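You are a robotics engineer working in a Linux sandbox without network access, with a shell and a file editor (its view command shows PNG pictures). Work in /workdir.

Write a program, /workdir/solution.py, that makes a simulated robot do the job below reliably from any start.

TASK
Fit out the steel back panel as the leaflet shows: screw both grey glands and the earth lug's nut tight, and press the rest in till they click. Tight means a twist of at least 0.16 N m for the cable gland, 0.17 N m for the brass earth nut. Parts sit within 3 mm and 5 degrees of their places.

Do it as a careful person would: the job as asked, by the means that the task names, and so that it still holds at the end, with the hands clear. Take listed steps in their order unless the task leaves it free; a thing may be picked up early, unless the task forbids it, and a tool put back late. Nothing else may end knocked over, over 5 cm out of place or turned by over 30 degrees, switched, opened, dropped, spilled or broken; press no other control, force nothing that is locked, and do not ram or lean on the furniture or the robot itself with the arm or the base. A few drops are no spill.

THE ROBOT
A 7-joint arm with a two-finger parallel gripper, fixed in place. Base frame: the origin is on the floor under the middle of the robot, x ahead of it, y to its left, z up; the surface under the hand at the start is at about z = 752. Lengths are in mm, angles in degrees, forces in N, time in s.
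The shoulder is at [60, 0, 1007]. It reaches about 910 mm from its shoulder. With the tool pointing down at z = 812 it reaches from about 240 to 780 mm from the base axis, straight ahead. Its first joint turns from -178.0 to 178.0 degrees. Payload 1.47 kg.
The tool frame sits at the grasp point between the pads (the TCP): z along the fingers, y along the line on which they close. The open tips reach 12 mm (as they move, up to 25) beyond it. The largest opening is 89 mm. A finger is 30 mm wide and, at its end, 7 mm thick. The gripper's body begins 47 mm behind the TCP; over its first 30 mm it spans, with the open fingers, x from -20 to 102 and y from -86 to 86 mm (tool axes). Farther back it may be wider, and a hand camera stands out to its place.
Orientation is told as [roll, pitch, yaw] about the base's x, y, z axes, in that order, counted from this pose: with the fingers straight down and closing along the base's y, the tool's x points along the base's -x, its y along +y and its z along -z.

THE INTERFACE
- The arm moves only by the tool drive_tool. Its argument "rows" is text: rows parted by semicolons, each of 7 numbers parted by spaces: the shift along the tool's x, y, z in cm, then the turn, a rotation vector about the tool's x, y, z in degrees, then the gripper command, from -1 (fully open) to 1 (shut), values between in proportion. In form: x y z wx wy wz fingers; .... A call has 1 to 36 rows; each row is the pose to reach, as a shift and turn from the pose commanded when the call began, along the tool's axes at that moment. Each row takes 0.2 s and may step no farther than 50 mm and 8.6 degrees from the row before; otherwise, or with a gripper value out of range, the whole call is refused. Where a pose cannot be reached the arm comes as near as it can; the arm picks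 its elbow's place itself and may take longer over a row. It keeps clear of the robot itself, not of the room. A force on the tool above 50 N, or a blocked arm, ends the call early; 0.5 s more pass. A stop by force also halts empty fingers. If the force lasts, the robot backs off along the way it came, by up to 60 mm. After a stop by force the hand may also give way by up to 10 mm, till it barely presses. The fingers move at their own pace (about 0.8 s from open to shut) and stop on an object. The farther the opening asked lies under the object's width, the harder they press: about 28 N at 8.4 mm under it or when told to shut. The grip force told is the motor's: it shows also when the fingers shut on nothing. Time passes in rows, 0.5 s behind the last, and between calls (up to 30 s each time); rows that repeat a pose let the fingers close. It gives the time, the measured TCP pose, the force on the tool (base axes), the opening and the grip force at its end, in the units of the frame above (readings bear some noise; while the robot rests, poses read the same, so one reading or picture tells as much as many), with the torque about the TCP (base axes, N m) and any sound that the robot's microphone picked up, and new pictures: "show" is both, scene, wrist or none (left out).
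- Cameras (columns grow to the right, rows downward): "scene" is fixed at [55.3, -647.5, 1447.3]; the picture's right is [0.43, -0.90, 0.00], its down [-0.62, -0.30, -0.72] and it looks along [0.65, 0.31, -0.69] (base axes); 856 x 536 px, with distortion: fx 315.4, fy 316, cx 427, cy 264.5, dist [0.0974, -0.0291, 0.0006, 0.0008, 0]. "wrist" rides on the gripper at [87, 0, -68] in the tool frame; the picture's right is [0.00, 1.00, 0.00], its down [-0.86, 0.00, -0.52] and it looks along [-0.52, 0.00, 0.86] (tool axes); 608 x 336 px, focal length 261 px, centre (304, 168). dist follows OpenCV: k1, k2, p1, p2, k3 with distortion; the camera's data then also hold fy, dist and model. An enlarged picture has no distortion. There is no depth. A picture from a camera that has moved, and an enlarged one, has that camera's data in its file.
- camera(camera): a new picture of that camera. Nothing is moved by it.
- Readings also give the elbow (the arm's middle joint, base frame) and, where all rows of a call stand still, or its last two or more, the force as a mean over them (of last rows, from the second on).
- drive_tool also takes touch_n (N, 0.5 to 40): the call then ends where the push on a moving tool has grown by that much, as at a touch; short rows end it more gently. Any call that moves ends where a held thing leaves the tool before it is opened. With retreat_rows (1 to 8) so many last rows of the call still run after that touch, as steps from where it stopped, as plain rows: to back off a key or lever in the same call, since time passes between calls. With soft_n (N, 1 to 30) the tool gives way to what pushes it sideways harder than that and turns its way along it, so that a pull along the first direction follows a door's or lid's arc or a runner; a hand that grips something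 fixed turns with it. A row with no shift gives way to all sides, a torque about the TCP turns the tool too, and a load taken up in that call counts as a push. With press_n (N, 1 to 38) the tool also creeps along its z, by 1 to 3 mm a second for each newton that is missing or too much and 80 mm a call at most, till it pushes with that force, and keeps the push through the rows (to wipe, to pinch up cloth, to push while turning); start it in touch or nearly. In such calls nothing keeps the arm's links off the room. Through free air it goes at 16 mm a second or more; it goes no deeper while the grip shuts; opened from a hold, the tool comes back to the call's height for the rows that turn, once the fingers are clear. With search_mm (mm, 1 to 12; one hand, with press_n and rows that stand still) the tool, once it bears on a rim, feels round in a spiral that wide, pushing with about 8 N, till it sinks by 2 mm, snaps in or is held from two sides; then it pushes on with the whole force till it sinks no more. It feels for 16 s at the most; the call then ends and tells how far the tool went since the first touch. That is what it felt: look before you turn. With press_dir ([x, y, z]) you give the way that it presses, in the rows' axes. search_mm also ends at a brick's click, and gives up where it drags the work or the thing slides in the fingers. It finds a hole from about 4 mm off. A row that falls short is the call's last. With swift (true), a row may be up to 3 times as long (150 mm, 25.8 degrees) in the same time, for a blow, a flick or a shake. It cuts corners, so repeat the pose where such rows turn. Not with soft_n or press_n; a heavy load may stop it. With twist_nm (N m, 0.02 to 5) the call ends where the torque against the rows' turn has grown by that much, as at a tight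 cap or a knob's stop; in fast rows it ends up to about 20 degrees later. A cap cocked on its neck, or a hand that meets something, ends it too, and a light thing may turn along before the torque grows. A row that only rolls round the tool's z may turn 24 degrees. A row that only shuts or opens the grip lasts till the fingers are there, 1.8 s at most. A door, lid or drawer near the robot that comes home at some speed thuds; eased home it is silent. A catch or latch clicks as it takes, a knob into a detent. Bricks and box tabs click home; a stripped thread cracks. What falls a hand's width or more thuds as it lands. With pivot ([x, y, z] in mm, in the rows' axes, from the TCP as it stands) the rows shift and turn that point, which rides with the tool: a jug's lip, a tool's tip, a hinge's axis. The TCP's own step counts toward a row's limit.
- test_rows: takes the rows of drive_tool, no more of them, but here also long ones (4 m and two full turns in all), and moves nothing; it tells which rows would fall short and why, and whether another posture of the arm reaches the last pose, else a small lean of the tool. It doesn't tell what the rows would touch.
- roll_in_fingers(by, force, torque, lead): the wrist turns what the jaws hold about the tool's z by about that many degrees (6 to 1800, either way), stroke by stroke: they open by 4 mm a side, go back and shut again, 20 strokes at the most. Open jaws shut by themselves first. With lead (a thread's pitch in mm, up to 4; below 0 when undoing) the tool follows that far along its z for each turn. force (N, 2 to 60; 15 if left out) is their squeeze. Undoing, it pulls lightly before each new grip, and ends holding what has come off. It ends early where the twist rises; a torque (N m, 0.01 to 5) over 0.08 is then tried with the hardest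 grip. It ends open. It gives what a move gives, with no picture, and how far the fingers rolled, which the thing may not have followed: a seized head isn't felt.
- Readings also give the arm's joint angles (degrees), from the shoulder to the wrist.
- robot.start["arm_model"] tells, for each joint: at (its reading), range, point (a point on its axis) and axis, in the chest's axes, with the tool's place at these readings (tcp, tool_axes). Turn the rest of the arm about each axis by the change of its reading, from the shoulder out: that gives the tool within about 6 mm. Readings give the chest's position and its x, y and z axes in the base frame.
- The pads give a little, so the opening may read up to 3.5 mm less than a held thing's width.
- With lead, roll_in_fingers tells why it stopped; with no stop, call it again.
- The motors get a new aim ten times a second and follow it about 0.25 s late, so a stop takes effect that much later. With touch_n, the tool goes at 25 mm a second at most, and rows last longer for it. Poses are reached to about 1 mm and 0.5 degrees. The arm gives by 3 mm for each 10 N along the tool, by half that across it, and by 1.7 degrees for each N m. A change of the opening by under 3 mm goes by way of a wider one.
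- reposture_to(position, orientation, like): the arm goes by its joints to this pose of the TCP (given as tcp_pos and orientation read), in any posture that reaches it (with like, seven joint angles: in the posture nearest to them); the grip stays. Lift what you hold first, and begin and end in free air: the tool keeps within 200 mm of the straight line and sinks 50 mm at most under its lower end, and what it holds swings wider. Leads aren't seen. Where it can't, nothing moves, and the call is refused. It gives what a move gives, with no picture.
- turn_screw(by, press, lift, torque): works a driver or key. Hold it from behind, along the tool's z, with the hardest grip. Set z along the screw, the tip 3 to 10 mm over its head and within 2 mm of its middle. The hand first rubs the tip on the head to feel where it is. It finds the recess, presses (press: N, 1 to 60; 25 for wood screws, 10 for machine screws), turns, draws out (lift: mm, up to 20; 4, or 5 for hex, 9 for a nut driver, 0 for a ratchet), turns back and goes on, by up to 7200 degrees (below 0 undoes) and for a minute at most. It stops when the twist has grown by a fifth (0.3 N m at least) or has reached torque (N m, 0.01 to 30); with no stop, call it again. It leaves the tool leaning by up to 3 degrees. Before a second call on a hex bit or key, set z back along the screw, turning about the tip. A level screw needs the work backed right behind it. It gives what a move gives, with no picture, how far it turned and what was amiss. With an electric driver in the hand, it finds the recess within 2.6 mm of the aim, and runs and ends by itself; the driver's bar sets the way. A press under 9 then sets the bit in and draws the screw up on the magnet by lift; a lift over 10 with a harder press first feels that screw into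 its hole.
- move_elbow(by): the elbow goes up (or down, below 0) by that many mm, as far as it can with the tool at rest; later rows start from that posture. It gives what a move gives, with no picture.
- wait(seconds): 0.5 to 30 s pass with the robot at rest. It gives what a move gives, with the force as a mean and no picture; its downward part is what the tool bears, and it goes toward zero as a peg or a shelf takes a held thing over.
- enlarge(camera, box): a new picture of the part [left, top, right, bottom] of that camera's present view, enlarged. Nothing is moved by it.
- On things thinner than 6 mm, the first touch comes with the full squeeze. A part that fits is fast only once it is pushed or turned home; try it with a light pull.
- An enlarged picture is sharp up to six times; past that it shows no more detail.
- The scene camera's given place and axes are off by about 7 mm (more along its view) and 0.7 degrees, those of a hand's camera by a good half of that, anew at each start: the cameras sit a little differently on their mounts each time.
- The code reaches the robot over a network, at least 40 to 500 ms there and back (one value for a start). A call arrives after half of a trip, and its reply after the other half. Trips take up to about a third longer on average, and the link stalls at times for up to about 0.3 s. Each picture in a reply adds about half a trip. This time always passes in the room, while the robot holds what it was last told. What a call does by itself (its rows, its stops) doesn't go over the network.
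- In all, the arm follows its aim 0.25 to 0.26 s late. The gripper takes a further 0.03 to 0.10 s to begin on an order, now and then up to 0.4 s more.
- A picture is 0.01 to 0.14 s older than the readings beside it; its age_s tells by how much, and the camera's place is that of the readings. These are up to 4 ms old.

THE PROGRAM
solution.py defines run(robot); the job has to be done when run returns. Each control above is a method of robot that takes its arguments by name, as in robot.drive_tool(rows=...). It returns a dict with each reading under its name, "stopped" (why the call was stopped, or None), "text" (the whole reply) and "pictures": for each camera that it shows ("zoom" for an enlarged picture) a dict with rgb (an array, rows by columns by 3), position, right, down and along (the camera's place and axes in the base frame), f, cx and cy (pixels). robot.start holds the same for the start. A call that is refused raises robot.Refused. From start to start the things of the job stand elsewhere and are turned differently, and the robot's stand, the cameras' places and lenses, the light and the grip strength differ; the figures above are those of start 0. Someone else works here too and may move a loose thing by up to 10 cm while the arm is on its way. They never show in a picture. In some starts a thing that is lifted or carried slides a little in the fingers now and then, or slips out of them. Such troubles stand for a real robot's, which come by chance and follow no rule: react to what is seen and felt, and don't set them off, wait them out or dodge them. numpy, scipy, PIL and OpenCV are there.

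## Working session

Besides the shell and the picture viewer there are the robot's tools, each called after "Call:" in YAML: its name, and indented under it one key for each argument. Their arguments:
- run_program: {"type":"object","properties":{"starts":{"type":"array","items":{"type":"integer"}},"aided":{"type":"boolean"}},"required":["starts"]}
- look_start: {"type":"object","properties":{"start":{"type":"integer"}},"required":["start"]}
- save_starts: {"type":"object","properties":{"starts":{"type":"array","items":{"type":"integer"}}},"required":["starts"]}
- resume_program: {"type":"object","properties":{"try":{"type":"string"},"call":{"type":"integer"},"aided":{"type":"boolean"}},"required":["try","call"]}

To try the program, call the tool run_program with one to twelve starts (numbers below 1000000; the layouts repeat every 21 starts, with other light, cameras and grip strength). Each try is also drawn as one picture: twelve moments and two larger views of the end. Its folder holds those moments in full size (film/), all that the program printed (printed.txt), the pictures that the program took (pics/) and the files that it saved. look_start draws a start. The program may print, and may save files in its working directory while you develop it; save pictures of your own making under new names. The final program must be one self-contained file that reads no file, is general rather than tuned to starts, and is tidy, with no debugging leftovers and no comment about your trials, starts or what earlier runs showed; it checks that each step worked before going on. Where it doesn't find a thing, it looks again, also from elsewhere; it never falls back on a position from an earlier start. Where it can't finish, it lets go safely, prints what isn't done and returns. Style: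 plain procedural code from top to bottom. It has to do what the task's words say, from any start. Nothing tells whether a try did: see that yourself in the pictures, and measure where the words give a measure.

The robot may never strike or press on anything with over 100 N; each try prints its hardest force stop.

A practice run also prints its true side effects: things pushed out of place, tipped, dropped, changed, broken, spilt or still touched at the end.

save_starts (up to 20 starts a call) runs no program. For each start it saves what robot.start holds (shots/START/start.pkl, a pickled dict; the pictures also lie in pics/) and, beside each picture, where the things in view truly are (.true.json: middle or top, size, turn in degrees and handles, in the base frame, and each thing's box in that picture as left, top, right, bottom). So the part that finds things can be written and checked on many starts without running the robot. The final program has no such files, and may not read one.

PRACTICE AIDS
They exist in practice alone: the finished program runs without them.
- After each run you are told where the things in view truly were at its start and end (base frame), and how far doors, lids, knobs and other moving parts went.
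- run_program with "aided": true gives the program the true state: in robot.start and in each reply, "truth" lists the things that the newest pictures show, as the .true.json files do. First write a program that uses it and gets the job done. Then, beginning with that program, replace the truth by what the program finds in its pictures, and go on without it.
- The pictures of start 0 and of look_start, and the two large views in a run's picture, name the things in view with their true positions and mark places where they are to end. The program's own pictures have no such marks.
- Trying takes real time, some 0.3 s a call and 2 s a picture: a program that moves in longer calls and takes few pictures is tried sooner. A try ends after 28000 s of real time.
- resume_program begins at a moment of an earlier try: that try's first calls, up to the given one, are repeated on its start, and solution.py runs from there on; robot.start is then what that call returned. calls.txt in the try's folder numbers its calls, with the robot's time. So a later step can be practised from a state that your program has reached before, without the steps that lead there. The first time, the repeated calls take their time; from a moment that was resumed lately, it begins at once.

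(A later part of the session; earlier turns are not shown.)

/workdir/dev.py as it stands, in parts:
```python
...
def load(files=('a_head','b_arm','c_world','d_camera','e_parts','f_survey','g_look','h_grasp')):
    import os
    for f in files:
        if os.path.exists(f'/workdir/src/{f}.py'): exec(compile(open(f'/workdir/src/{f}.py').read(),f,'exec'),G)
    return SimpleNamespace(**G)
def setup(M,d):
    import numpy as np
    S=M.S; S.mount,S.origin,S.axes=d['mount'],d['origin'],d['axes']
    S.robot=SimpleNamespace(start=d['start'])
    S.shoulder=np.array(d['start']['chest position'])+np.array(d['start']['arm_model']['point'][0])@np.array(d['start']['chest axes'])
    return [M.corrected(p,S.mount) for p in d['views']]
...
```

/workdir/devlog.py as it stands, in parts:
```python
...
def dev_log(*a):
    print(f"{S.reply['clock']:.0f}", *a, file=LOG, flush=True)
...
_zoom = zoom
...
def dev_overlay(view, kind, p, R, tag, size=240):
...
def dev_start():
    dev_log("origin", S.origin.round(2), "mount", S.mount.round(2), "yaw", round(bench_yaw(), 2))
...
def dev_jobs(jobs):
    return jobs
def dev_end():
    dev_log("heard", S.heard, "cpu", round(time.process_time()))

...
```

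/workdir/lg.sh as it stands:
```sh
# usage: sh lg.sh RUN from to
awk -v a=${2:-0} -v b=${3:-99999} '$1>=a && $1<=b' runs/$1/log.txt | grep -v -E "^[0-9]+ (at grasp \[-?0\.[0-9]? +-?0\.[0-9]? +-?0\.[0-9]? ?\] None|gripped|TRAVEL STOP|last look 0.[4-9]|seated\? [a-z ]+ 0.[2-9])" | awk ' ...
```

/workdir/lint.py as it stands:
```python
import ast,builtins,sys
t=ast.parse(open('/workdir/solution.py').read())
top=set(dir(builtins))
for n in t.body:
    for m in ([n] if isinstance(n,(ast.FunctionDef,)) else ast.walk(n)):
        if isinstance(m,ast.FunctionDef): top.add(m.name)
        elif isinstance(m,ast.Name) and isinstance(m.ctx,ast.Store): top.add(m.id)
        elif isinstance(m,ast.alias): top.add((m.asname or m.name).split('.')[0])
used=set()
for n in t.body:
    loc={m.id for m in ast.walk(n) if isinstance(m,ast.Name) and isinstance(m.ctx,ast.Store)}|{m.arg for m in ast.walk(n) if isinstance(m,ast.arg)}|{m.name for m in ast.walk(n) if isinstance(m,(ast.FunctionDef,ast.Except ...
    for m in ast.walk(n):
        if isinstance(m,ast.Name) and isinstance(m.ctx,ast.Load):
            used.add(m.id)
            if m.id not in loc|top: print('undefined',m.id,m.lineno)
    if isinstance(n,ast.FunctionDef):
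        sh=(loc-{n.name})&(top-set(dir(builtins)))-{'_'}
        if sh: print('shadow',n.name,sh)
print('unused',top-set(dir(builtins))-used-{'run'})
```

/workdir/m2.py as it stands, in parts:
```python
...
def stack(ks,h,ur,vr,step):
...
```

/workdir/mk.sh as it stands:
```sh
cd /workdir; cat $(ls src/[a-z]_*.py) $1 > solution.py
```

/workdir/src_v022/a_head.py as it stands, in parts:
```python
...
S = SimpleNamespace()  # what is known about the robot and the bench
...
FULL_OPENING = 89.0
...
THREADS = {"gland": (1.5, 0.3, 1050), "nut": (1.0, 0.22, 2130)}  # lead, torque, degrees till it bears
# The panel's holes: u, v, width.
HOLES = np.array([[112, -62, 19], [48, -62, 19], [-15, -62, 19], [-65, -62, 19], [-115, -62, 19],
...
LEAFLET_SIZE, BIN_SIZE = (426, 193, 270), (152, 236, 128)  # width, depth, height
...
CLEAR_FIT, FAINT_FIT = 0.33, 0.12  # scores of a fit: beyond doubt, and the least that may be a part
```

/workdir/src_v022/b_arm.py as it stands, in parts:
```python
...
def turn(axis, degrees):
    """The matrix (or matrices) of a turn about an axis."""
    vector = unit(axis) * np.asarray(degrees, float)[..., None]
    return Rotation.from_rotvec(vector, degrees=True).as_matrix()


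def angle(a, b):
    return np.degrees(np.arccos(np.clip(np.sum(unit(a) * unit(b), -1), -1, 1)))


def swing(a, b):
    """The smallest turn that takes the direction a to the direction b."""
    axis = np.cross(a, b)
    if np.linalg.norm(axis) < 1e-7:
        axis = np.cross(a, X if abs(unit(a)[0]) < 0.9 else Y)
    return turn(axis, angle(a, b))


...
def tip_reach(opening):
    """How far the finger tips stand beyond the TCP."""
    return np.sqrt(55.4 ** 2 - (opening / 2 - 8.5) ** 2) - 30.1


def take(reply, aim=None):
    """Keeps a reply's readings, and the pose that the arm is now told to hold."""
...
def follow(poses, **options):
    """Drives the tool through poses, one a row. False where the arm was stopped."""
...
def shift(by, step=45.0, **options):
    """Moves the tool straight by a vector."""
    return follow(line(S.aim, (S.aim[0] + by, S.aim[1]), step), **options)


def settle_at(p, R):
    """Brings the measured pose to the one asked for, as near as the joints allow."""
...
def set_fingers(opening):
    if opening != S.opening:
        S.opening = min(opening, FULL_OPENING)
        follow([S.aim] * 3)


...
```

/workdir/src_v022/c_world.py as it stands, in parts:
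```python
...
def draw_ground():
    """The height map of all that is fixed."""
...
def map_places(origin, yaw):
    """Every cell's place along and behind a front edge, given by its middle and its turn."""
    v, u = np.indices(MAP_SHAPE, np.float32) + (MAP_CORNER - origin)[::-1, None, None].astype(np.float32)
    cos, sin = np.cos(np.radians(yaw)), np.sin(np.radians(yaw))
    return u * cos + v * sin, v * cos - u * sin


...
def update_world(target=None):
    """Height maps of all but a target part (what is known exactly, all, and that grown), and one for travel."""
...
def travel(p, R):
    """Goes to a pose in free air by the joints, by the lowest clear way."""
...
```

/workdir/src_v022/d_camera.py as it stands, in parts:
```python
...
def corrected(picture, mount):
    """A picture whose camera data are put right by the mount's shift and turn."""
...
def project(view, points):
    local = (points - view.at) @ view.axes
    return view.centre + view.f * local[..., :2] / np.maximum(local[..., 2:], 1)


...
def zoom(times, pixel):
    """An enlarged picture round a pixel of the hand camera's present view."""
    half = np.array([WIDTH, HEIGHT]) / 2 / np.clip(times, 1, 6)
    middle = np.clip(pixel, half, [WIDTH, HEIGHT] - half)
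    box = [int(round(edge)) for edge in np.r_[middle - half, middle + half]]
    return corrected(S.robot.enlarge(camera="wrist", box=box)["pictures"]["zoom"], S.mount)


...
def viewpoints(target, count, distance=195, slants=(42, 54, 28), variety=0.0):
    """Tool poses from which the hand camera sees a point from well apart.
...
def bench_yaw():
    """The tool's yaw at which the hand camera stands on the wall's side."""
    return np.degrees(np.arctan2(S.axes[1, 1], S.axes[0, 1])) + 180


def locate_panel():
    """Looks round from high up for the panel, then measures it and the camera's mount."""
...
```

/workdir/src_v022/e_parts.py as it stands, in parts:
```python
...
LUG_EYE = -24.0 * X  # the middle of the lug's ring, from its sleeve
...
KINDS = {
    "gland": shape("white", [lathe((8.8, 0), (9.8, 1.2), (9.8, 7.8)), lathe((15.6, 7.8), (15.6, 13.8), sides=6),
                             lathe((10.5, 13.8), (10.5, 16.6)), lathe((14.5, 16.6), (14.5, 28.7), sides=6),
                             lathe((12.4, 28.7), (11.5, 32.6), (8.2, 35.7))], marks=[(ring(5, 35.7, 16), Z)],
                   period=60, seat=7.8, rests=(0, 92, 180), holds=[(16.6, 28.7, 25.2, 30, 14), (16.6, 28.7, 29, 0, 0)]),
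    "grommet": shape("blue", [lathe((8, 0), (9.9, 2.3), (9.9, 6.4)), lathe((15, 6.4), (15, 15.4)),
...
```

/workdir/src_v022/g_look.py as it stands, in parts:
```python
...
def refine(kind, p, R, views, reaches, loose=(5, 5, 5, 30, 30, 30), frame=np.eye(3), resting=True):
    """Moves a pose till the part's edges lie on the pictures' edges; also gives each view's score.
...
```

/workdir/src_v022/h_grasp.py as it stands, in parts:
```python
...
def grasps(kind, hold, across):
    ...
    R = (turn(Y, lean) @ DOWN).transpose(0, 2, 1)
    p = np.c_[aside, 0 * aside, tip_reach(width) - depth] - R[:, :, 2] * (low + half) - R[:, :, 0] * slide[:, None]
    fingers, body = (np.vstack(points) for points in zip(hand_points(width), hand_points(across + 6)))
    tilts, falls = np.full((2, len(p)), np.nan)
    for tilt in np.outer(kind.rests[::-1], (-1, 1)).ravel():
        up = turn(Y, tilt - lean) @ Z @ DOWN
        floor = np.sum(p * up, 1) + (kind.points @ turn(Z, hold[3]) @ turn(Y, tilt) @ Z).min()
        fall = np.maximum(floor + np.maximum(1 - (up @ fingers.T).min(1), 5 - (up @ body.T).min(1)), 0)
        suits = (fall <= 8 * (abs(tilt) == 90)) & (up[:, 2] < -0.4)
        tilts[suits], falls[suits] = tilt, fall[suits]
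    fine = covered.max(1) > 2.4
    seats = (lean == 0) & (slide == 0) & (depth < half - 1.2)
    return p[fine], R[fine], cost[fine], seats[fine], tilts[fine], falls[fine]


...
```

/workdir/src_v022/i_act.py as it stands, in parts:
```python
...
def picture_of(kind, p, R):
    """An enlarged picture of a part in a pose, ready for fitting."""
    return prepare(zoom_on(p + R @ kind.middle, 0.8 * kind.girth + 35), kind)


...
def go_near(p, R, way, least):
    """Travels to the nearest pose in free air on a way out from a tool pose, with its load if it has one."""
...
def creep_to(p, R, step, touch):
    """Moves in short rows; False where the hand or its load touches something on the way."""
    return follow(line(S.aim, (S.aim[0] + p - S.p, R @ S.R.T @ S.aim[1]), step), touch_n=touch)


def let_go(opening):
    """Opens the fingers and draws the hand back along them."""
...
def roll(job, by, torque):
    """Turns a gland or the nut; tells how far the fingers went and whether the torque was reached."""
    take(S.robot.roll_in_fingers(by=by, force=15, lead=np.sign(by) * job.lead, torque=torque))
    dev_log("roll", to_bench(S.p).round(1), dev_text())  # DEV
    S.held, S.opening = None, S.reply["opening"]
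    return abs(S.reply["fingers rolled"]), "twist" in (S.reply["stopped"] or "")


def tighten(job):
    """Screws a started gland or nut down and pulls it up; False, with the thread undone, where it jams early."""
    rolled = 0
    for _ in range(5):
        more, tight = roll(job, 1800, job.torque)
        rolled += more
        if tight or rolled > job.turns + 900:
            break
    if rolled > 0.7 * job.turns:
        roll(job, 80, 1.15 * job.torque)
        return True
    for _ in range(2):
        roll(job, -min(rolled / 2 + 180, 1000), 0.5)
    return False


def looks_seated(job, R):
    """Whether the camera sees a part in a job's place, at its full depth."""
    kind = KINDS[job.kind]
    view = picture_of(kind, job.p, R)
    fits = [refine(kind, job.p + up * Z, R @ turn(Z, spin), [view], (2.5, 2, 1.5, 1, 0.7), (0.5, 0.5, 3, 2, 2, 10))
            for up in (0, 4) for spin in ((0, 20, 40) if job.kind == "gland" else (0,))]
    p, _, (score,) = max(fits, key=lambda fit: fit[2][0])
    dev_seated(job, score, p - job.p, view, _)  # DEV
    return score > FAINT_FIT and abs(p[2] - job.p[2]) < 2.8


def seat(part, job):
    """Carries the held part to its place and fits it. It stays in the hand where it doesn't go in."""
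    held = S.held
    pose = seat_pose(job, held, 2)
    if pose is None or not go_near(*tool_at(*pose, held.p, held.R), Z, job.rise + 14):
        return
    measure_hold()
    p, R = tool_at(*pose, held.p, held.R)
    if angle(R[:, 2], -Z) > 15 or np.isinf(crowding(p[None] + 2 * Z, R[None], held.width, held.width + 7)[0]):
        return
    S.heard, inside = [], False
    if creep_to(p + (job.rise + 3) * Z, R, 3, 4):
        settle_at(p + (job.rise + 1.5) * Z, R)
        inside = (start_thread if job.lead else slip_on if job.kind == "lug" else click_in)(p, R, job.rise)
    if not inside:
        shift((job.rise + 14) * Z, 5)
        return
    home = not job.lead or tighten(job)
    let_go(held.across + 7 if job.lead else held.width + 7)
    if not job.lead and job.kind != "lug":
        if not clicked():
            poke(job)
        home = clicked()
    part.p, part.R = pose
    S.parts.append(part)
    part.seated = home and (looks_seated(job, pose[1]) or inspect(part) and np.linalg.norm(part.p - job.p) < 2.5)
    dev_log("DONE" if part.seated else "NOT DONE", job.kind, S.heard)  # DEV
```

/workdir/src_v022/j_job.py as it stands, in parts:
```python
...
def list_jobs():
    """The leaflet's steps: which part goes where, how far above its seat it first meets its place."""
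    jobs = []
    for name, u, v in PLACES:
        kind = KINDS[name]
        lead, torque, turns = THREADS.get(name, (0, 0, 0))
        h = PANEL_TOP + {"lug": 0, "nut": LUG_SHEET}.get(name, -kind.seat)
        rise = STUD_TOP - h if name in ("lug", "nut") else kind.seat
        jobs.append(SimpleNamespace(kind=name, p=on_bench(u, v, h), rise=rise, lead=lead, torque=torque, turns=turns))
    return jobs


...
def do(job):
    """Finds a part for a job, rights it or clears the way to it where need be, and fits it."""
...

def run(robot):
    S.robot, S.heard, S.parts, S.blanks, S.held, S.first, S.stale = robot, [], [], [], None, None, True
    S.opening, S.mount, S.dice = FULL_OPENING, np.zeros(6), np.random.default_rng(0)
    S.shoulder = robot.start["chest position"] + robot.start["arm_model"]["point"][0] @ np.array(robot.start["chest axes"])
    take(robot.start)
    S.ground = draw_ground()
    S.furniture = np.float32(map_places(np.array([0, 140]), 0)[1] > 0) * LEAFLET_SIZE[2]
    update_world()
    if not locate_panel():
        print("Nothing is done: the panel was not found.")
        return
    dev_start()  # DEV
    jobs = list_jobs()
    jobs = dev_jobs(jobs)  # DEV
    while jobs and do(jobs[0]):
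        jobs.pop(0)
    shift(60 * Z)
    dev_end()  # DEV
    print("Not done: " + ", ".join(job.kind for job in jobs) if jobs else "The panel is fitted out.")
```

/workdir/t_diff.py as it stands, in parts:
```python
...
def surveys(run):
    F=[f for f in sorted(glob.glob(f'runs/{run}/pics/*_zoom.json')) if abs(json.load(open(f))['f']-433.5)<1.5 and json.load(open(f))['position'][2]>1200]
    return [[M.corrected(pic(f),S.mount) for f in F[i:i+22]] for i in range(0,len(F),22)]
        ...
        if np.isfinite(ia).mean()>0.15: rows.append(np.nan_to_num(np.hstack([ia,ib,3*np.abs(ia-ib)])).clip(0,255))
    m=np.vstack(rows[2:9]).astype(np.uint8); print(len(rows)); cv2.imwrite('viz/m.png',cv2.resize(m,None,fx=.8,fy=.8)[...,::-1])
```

View /workdir/start0/pics/000_scene.png

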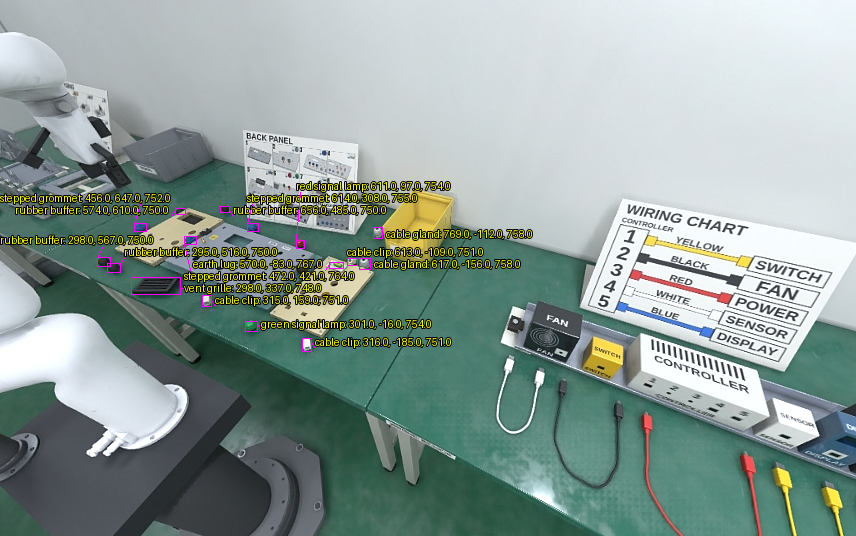

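```bash
cd /workdir && cat > t_leaf.py <<'E'
import glob, json, re, numpy as np, cv2, pickle
from dev import *
tiles=[]
for run in sorted(glob.glob('runs/022_start*'))+sorted(glob.glob('runs/019_start*')):
    log=open(run+'/log.txt').read()
    m=re.search(r'origin \[(.*?)\] mount \[(.*?)\] yaw (\S+)',log)
    o=np.array(m.group(1).split(),float); mount=np.array(m.group(2).split(),float); yaw=float(m.group(3))
    A=M.turn(M.Z,yaw-270)
    best=None
    fs=sorted(glob.glob(run+'/pics/*_zoom.json'),key=lambda f:int(f.split('/')[-1].split('_')[0]))[:45]
    for f in fs:
        j=json.load(open(f))
        pic=dict(position=np.array(j['position']),right=j['right'],down=j['down'],along=j['along'],f=j['f'],cx=j['cx'],cy=j['cy'])
        v=M.corrected(pic,mount)
        u,w=np.meshgrid(np.arange(10,130,.5),np.arange(100,30,-.5))
        pts=o+np.stack([u,w,0*u+30],-1)@A.T
        px=M.project(v,pts)
        if px.min()>0 and px[...,0].max()<608 and px[...,1].max()<336:
            s=np.linalg.norm(px[0,0]-px[-1,-1])*np.linalg.norm(px[0,-1]-px[-1,0])
            if best is None or s>best[0]: best=(s,f,px)
    im=cv2.imread(best[1].replace('.json','.png'))
    t=cv2.remap(im,best[2].astype(np.float32),None,cv2.INTER_CUBIC)
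    cv2.putText(t,run[-7:],(2,132),0,.4,(0,0,255),1)
    tiles.append(t)
while len(tiles)%4: tiles.append(0*tiles[0])
cv2.imwrite('viz/m.png',np.vstack([np.hstack(tiles[i:i+4]) for i in range(0,len(tiles),4)]))
E
head -20 dev.py; python3 -c "
import json,glob
print(json.load(open(sorted(glob.glob('runs/022_start2/pics/*_zoom.json'))[0])))"
```

```text
import pickle,glob,json,sys,re
from types import SimpleNamespace
G={}
def load(files=('a_head','b_arm','c_world','d_camera','e_parts','f_survey','g_look','h_grasp')):
    import os
    for f in files:
        if os.path.exists(f'/workdir/src/{f}.py'): exec(compile(open(f'/workdir/src/{f}.py').read(),f,'exec'),G)
    return SimpleNamespace(**G)
def setup(M,d):
    import numpy as np
    S=M.S; S.mount,S.origin,S.axes=d['mount'],d['origin'],d['axes']
    S.robot=SimpleNamespace(start=d['start'])
    S.shoulder=np.array(d['start']['chest position'])+np.array(d['start']['arm_model']['point'][0])@np.array(d['start']['chest axes'])
    return [M.corrected(p,S.mount) for p in d['views']]
def survey(M,k):
    f=sorted(glob.glob(f'/workdir/runs/*_start{k}/survey.pkl'))[-1]
    d=pickle.load(open(f,'rb')); return setup(M,d)
def truth(k):
    L=[]
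    for c in ('scene','wrist'):
{'position': [518.8, -202.2, 1256.3], 'right': [-0.4021, -0.9156, 0.0026], 'down': [-0.9025, 0.3969, 0.1674], 'along': [-0.1543, 0.065, -0.9858], 'f': 261.1, 'cx': 304.0, 'cy': 168.0, 'age_s': 0.034}
```

```bash
cd /workdir && sed -i 's/^from dev import \*/from dev import load\nM=load()/' t_leaf.py && python3 t_leaf.py
```

```text
(no output)
```

View /workdir/viz/m.png

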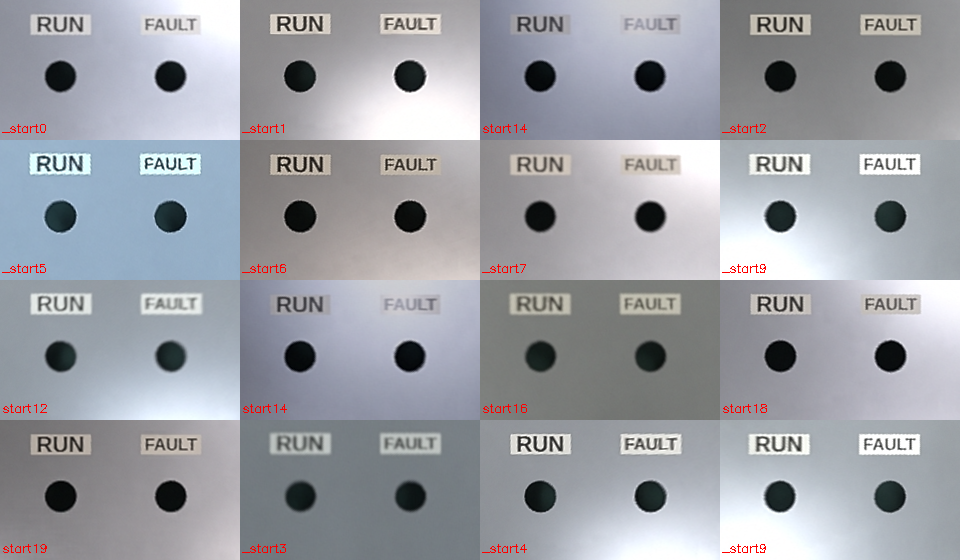

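```bash
cd /workdir && ls runs | head -20; ls runs/001*/pics runs/002*/pics runs/003*/pics 2>/dev/null | grep png | head -60; ls viz | head -50
```

```text
002_start1
003_start0
004_start0
005_start0
006_start0
007_start0
008_start0
009_start0
010_start0
011_start0
012_start0
013_start0
014_start0
014_start21
015_start0
015_start8
016_start0
016_start1
016_start2
016_start3
000_scene.png
000_wrist.png
000_scene.png
000_wrist.png
001_wrist.png
002_zoom.png
003_wrist.png
004_zoom.png
006_zoom.png
007_zoom.png
008_zoom.png
009_zoom.png
010_zoom.png
011_zoom.png
a.png
a.txt
b.png
b.txt
boards.npy
fit11.pkl
fit12.pkl
fit13.pkl
fit15.pkl
fit16.pkl
fit17.pkl
fit19.pkl
m.png
m_scene_0.png
m_scene_12.png
m_scene_18.png
m_scene_6.png
m_wrist_0.png
m_wrist_12.png
p1.txt
p2.txt
s0.png
s1.png
```

```bash
cd /workdir && python3 -c "
import cv2,glob,numpy as np
fs=[f for f in sorted(glob.glob('runs/003_start0/pics/*zoom.png'))][-6:]
ims=[cv2.imread(f) for f in fs]
cv2.imwrite('viz/m.png',np.vstack([np.hstack(ims[i:i+2]) for i in (0,2,4)]))"
```

```text
Traceback (most recent call last):
  File "<string>", line 5, in <module>
    cv2.imwrite('viz/m.png',np.vstack([np.hstack(ims[i:i+2]) for i in (0,2,4)]))
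                                       ~~~~~~~~~^^^^^^^^^^^^
ValueError: all the input array dimensions except for the concatenation axis must match exactly, but along dimension 0, the array at index 0 has size 336 and the array at index 1 has size 537
```

View /workdir/viz/m.png

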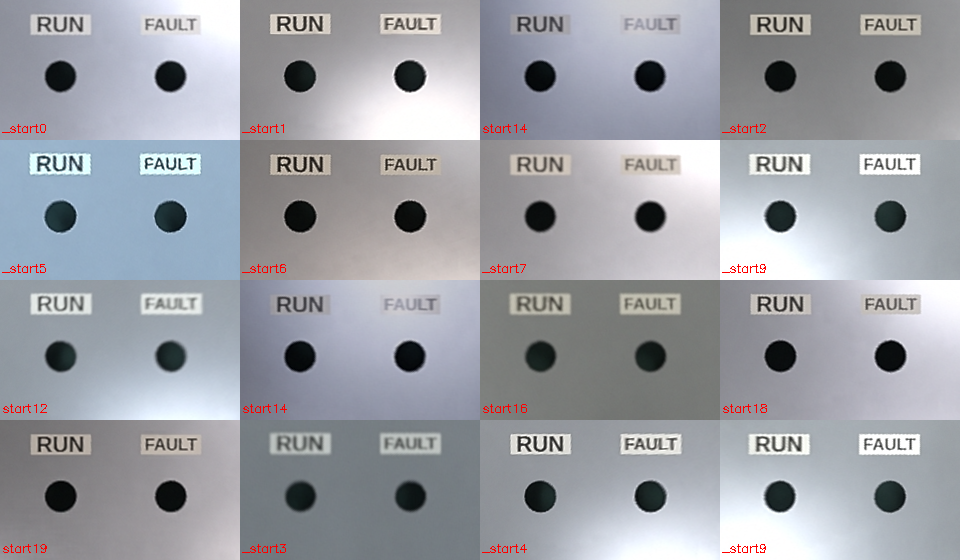

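```bash
cd /workdir && python3 -c "
import cv2,glob,numpy as np
fs=[f for f in sorted(glob.glob('runs/003_start0/pics/*zoom.png'))][-6:]
ims=[cv2.resize(cv2.imread(f),(608,336)) for f in fs]
cv2.imwrite('viz/m.png',np.vstack([np.hstack(ims[i:i+2]) for i in (0,2,4)]))"
```

```text
(no output)
```

View /workdir/viz/m.png

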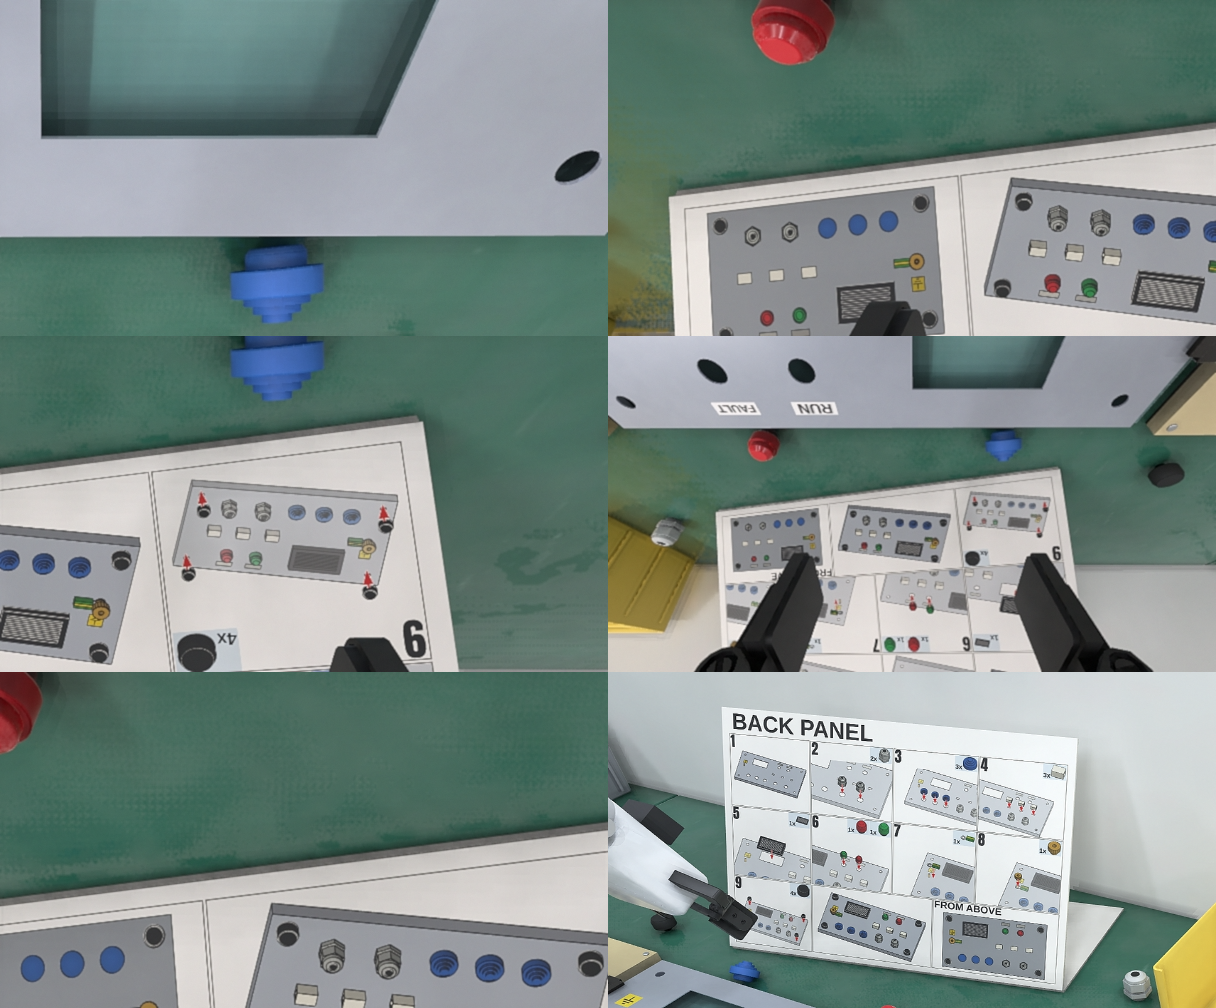

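```bash
cd /workdir && cat > t_gr.py <<'E'
import glob, json, re, numpy as np, cv2, pickle
from dev import load
M=load()
tiles=[]
for run in ['runs/022_start%d'%k for k in (0,2,6,7)]:
    log=open(run+'/log.txt').read()
    m=re.search(r'origin \[(.*?)\] mount \[(.*?)\] yaw (\S+)',log)
    o=np.array(m.group(1).split(),float); mount=np.array(m.group(2).split(),float); yaw=float(m.group(3))
    A=M.turn(M.Z,yaw-270)
    fs=sorted(glob.glob(run+'/pics/*_zoom.json'),key=lambda f:int(f.split('/')[-1].split('_')[0]))
    c=[]
    for f in fs[len(fs)//2:]:
        j=json.load(open(f)); j['position']=np.array(j['position'])
        v=M.corrected(j,mount)
        u,w=np.meshgrid(np.arange(-125,-15,.25),np.arange(85,20,-.25))
        pts=o+np.stack([u,w,0*u+40],-1)@A.T
        px=M.project(v,pts)
        if px.min()>0 and px[...,0].max()<608 and px[...,1].max()<336:
            c.append((np.linalg.norm(px[0,0]-px[-1,-1]),f,px))
    s,f,px=max(c,key=lambda x:x[0])
    t=cv2.remap(cv2.imread(f.replace('.json','.png')),px.astype(np.float32),None,cv2.INTER_CUBIC)
    t=(255*(t/255.)**.5).astype(np.uint8)
    cv2.putText(t,run[-7:],(2,12),0,.4,(0,0,255),1)
    tiles.append(t)
cv2.imwrite('viz/m.png',np.vstack([np.hstack(tiles[i:i+2]) for i in (0,2)]))
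E
python3 t_gr.py
```

```text
(no output)
```

View /workdir/viz/m.png

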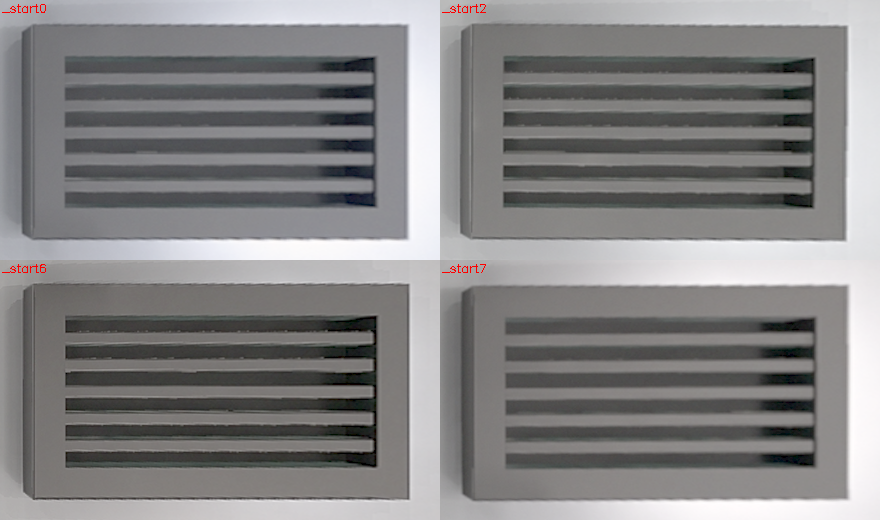

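```bash
cd /workdir && cat t_up.py && python3 - <<'E'
import re
p='src/i_act.py'; s=open(p).read()
old=s[s.index('def tighten(job):'):s.index('def looks_seated')]
new='''def over_thread(job, left):
    """The tool's pose for turning a gland or the nut that has so many degrees left to go."""
    low, _, width, _, _ = KINDS[job.kind].holds[0]
    return job.p + (low + 2 + tip_reach(width) + max(left, 0) * job.lead / 360) * Z, swing(job.tool[1][:, 2], -Z) @ job.tool[1]


def tighten(job, left):
    """Screws a gland or the nut down by the degrees left and pulls it up.

    False, with the thread undone again, where it jams early.
    """
    for _ in range(5):
        p = over_thread(job, left)[0]
        if np.linalg.norm(S.p - p) > 1.8 or angle(S.R[:, 2], -Z) > 2:
            dev_log("recentre", (S.p - p).round(1))  # DEV
            set_fingers(max(S.opening, job.opening))
            settle_at(p, swing(S.R[:, 2], -Z) @ S.R)
        rolled, tight = roll(job, 1800, job.torque)
        left -= rolled
        if tight or left < -900:
            break
    if left < 0.3 * job.turns:
        roll(job, 80, 1.15 * job.torque)
        return True
    for _ in range(2):
        roll(job, -min((job.turns - left) / 2 + 180, 1000), 0.5)
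    return False


'''
s=s.replace(old,new)
s=s.replace('''    S.heard, inside = [], False
''','''    S.heard, inside = [], False
    job.tool, job.opening = (p, R), (held.across if job.lead else held.width) + 7
''')
s=s.replace('''    home = not job.lead or tighten(job)
    let_go(held.across + 7 if job.lead else held.width + 7)
''','''    home = not job.lead or tighten(job, job.turns)
    let_go(job.opening)
''')
s+='''

def come_down_to(p, R, opening):
    """Brings the open fingers down round a fitted part; False where they don't get there."""
    set_fingers(opening)
    if go_near(p, R, Z, 25) and creep_to(p + 4 * Z, R, 2, 4) and creep_to(p, R, 1, 3):
        settle_at(p, R)
    return np.linalg.norm(S.p - p) < 2.5


def lug_turn(lug):
    """By how many degrees the camera sees the lug turned round its stud; None where it isn't made out."""
    kind, stud = KINDS["lug"], lug.p + S.axes @ LUG_EYE
    update_world(next(part for part in S.parts if part.kind == "lug" and part.seated))
    views = [picture_of(kind, lug.p, S.axes) for pose in viewpoints(lug.p + 5 * Z, 2, slants=(28, 42)) if travel(*pose)]
    if not views:
        return None
    fits = [refine(kind, stud - R @ LUG_EYE, R, views, (2.5, 2, 1.5, 1, 0.7), (1, 1, 0.3, 1, 1, 10))
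            for R in S.axes @ turn(Z, np.arange(-48, 49, 6))]
    _, R, scores = max(fits, key=lambda fit: fit[2].mean())
    u, v, _ = R[:, 0] @ S.axes
    dev_lug(np.degrees(np.arctan2(v, u)), scores, views, _, R, fits)  # DEV
    return np.degrees(np.arctan2(v, u)) if scores.mean() > FAINT_FIT else None


def swing_lug(lug, turned):
    """Takes the lug by its tail and swings it round the stud to its place."""
    stud, (p, R) = lug.p + S.axes @ LUG_EYE, lug.tool
    tail = (lug.p + S.axes @ [6, 0, tip_reach(12) + 2]) - stud
    poses = [(stud + spin @ tail, spin @ swing(R[:, 2], -Z) @ R) for spin in turn(Z, np.linspace(turned, 0, 12))]
    if come_down_to(*poses[0], lug.opening + 2):
        set_fingers(0)
        follow(poses + poses[-1:])
        settle_at(*poses[-1])
    dev_log("swung", S.reply["ft_force"], S.reply["opening"])  # DEV
    let_go(lug.opening)


def align_lug(lug, nut=None):
    """Sees to it that the lug's tail points the right way. A nut that is on is slackened for that."""
    turned = lug_turn(lug)
    for _ in range(3):
        if turned is None or abs(turned) < 2.5:
            break
        if nut and come_down_to(*over_thread(nut, 0), nut.opening):
            roll(nut, -SLACK, 0.5)
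            let_go(nut.opening)
            turned = lug_turn(lug) or turned
        swing_lug(lug, turned)
        if nut:
            if not (come_down_to(*over_thread(nut, SLACK), nut.opening) and tighten(nut, SLACK)):
                return False
            let_go(nut.opening)
        turned = lug_turn(lug)
    return turned is not None and abs(turned) < 4.5
'''
open(p,'w').write(s)
p='src/a_head.py'; s=open(p).read()
s=s.replace('''# The panel's holes''','''SLACK = 150  # the degrees by which the nut is undone to free the lug
# The panel's holes''')
open(p,'w').write(s)
E
```

```text
import numpy as np,dev,time
from t_plan import *
setup(11)
for kind in ('buffer','nut','clip','red lamp','gland','grommet','grille'):
    K=M.KINDS[kind]; R=M.turn(M.Y,180); top=K.points[:,2].max()
    part=N(kind=kind,p=M.on_bench(470,-60,top),R=R,solid=True,seated=False); S.parts=[part]; M.update_world(part)
    job=N(kind=kind,p=M.on_bench(*[j[1:] for j in JOBS if j[0]==kind][0],30-K.seat if kind!='nut' else 31.2)); s=kind; t=time.time()
    for it in range(4):
        g=M.plan_grasp(part,job)
        if g is None: s+=' NONE'; break
        s+=f" [lean {M.angle(g.R[:,2],-M.Z):.0f} tool {M.angle(g.pose[1][:,2],-M.Z):.0f} x{(g.p+g.R@K.middle)[0]:.0f} fall {g.fall:.1f}"
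        if g.direct: s+=' direct]'; break
        part.p,part.R=M.rest_pose(g,part.p,job); s+=f" ->{M.angle(g.up,M.Z):.0f} at {M.to_bench(part.p).round()}]"
    print(s,round(time.time()-t))
```

```bash
cd /workdir && python3 - <<'E'
p='src/i_act.py'; s=open(p).read()
s=s.replace('''        follow(poses + poses[-1:])
        settle_at(*poses[-1])
''','''        follow(poses + poses[-1:])
''')
open(p,'w').write(s)
p='src/j_job.py'; s=open(p).read()
s=s.replace("lead=lead, torque=torque, turns=turns))","lead=lead, torque=torque, turns=turns,\n                                    tool=None, opening=None, done=False))")
old=s[s.index('def run(robot):'):]
new='''def do_all(jobs):
    """Does the jobs in their order, till one can't be done."""
    lug = next(job for job in jobs if job.kind == "lug")
    for job in jobs:
        job.done = do(job)
        if not job.done:
            return
        if job.kind in ("lug", "nut"):
            lug.done = align_lug(lug, None if job is lug else job)


def run(robot):
    S.robot, S.heard, S.parts, S.blanks, S.held, S.first, S.stale = robot, [], [], [], None, None, True
    S.opening, S.mount, S.dice = FULL_OPENING, np.zeros(6), np.random.default_rng(0)
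    S.shoulder = robot.start["chest position"] + robot.start["arm_model"]["point"][0] @ np.array(robot.start["chest axes"])
    take(robot.start)
    S.ground = draw_ground()
    S.furniture = np.float32(map_places(np.array([0, 140]), 0)[1] > 0) * LEAFLET_SIZE[2]
    update_world()
    if not locate_panel():
        print("Nothing is done: the panel was not found.")
        return
    dev_start()  # DEV
    jobs = list_jobs()
    jobs = dev_jobs(jobs)  # DEV
    do_all(jobs)
    shift(60 * Z)
    dev_end()  # DEV
    left = [job.kind for job in jobs if not job.done]
    print("Not done: " + ", ".join(left) if left else "The panel is fitted out.")
'''
s=s.replace(old,new)
open(p,'w').write(s)
E
cat >> devlog.py <<'E'

def dev_lug(turned, scores, views, p, R, fits):
    T = [t for t in S.dev_truth if "lug" in t["name"]]
    dev_log("LUG", round(turned, 1), scores.round(2), [(t["yaw"] - bench_yaw() + 270 + 180) % 360 - 180 for t in T],
            "others", sorted({(round(float(f[2].mean()), 2), round(float(np.degrees(np.arctan2(*(f[1][:, 0] @ S.axes)[1::-1]))))) for f in fits})[::-1][:4])
    for v in views: dev_overlay(v, KINDS["lug"], p, R, f"lug {turned:.1f}")
E
sed -i 's/suits = (fall <= 8 \*/suits = (fall <= 12 */' src/h_grasp.py; timeout 550 python3 t_up.py
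```

```text
buffer [lean 120 tool 60 x-6 fall 1.6 ->90 at [ 450. -129.   13.]] [lean 90 tool 0 x-8 fall 0.0 ->42 at [ 462. -139.    3.]] [lean 0 tool 42 x-2 fall 0.0 direct] 6
nut [lean 150 tool 30 x8 fall 11.4 ->90 at [ 462. -141.   12.]] [lean 60 tool 30 x-6 fall 0.0 ->0 at [ 460. -142.    0.]] [lean 0 tool 0 x0 fall 0.0 direct] 5
clip [lean 150 tool 30 x-2 fall 1.2 ->90 at [ 468. -140.   12.]] [lean 60 tool 30 x-5 fall 0.0 ->0 at [ 470. -142.    0.]] [lean 0 tool 0 x0 fall 0.0 direct] 5
red lamp [lean 150 tool 30 x-6 fall 0.0 ->90 at [ 467. -134.   11.]] [lean 60 tool 30 x-2 fall 0.0 ->0 at [ 460. -132.    0.]] [lean 0 tool 0 x0 fall 0.0 direct] 3
gland [lean 150 tool 30 x-4 fall 0.0 ->92 at [ 475. -159.   16.]] [lean 60 tool 30 x-4 fall 0.0 ->0 at [ 470. -142.    0.]] [lean 0 tool 0 x0 fall 0.0 direct] 4
grommet [lean 150 tool 30 x-1 fall 0.0 ->90 at [458. -99.  15.]] [lean 90 tool 0 x2 fall 0.0 ->48 at [ 460. -151.    7.]] [lean 0 tool 48 x-4 fall 0.0 direct] 4
grille [lean 150 tool 30 x0 fall 0.0 ->90 at [ 492. -150.   47.]] [lean 60 tool 30 x-9 fall 0.0 ->0 at [ 490. -152.    0.]] [lean 0 tool 0 x0 fall 0.0 direct] 6
```

```bash
cd /workdir && python3 - <<'E'
import pickle
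T={k:[round(float(x)) for x in pickle.load(open(f'shots/{k}/start.pkl','rb'))['tcp_pos']] for k in (2,6,0,5,8,10,11,13)}
print(T)
open('x_test.py','w').write('''
TCPS = %r
def which():
    return min(TCPS, key=lambda k: np.linalg.norm(np.array(TCPS[k]) - S.robot.start["tcp_pos"]))
def dev_jobs(jobs):
    k = which(); dev_log("which", k)
    if k in (2, 6): return [jobs[4], jobs[8], jobs[11], jobs[12]]
    if k in (0, 5): return [jobs[0], jobs[11], jobs[12]]
    return jobs
def twist_lug(lug, by):
    stud, (p, R) = lug.p + S.axes @ LUG_EYE, lug.tool
    tail = (lug.p + S.axes @ [6, 0, tip_reach(12) + 2]) - stud
    poses = [(stud + spin @ tail, spin @ swing(R[:, 2], -Z) @ R) for spin in turn(Z, np.linspace(0, by, 12))]
    if come_down_to(*poses[0], lug.opening + 2):
        set_fingers(0)
        follow(poses + poses[-1:])
    dev_log("TWISTED", by)
    let_go(lug.opening)
_align = align_lug
def align_lug(lug, nut=None):
    k = which()
    if nut is None and k in (2, 6):
        lug_turn(lug)
        twist_lug(lug, 8 if k == 2 else -14)
        ok = _align(lug)
        twist_lug(lug, -7 if k == 2 else 6)
        return ok
    return _align(lug, nut)
_grasps = grasps
def grasps(kind, hold, across):
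    out = list(_grasps(kind, hold, across))
    if which() == 0 and (kind is KINDS["gland"] or kind is KINDS["nut"]):
        out[3] = out[3] & (np.abs(out[0][:, 0] - 6) < 0.1)
    return out
_tighten = tighten
SEEN = set()
def tighten(job, left):
    if which() == 5 and job.kind not in SEEN:
        SEEN.add(job.kind)
        rolled = roll(job, 700, job.torque)[0]
        for _ in range(2):
            roll(job, -min(rolled / 2 + 180, 1000), 0.5)
        return False
    return _tighten(job, left)
''' % T)
E
sh mk.sh "devlog.py x_test.py"; python3 lint.py
```

```text
{2: [374, -343, 1073], 6: [454, -87, 1018], 0: [381, 362, 1049], 5: [438, 22, 1094], 8: [391, -14, 1095], 10: [314, 389, 1040], 11: [-20, -533, 1074], 13: [378, -351, 1086]}
shadow on_bench {'u'}
shadow take {'line'}
shadow draw_ground {'u'}
shadow map_places {'u'}
shadow viewpoints {'roll'}
shadow pattern_shift {'u'}
shadow hole_pixels {'u'}
shadow locate_panel {'u'}
shadow overview {'u'}
shadow white_balance {'u'}
shadow find_front_edge {'u'}
shadow inspect {'u'}
shadow lug_turn {'u'}
shadow list_jobs {'u'}
unused {'_zoom', 'os'}
```

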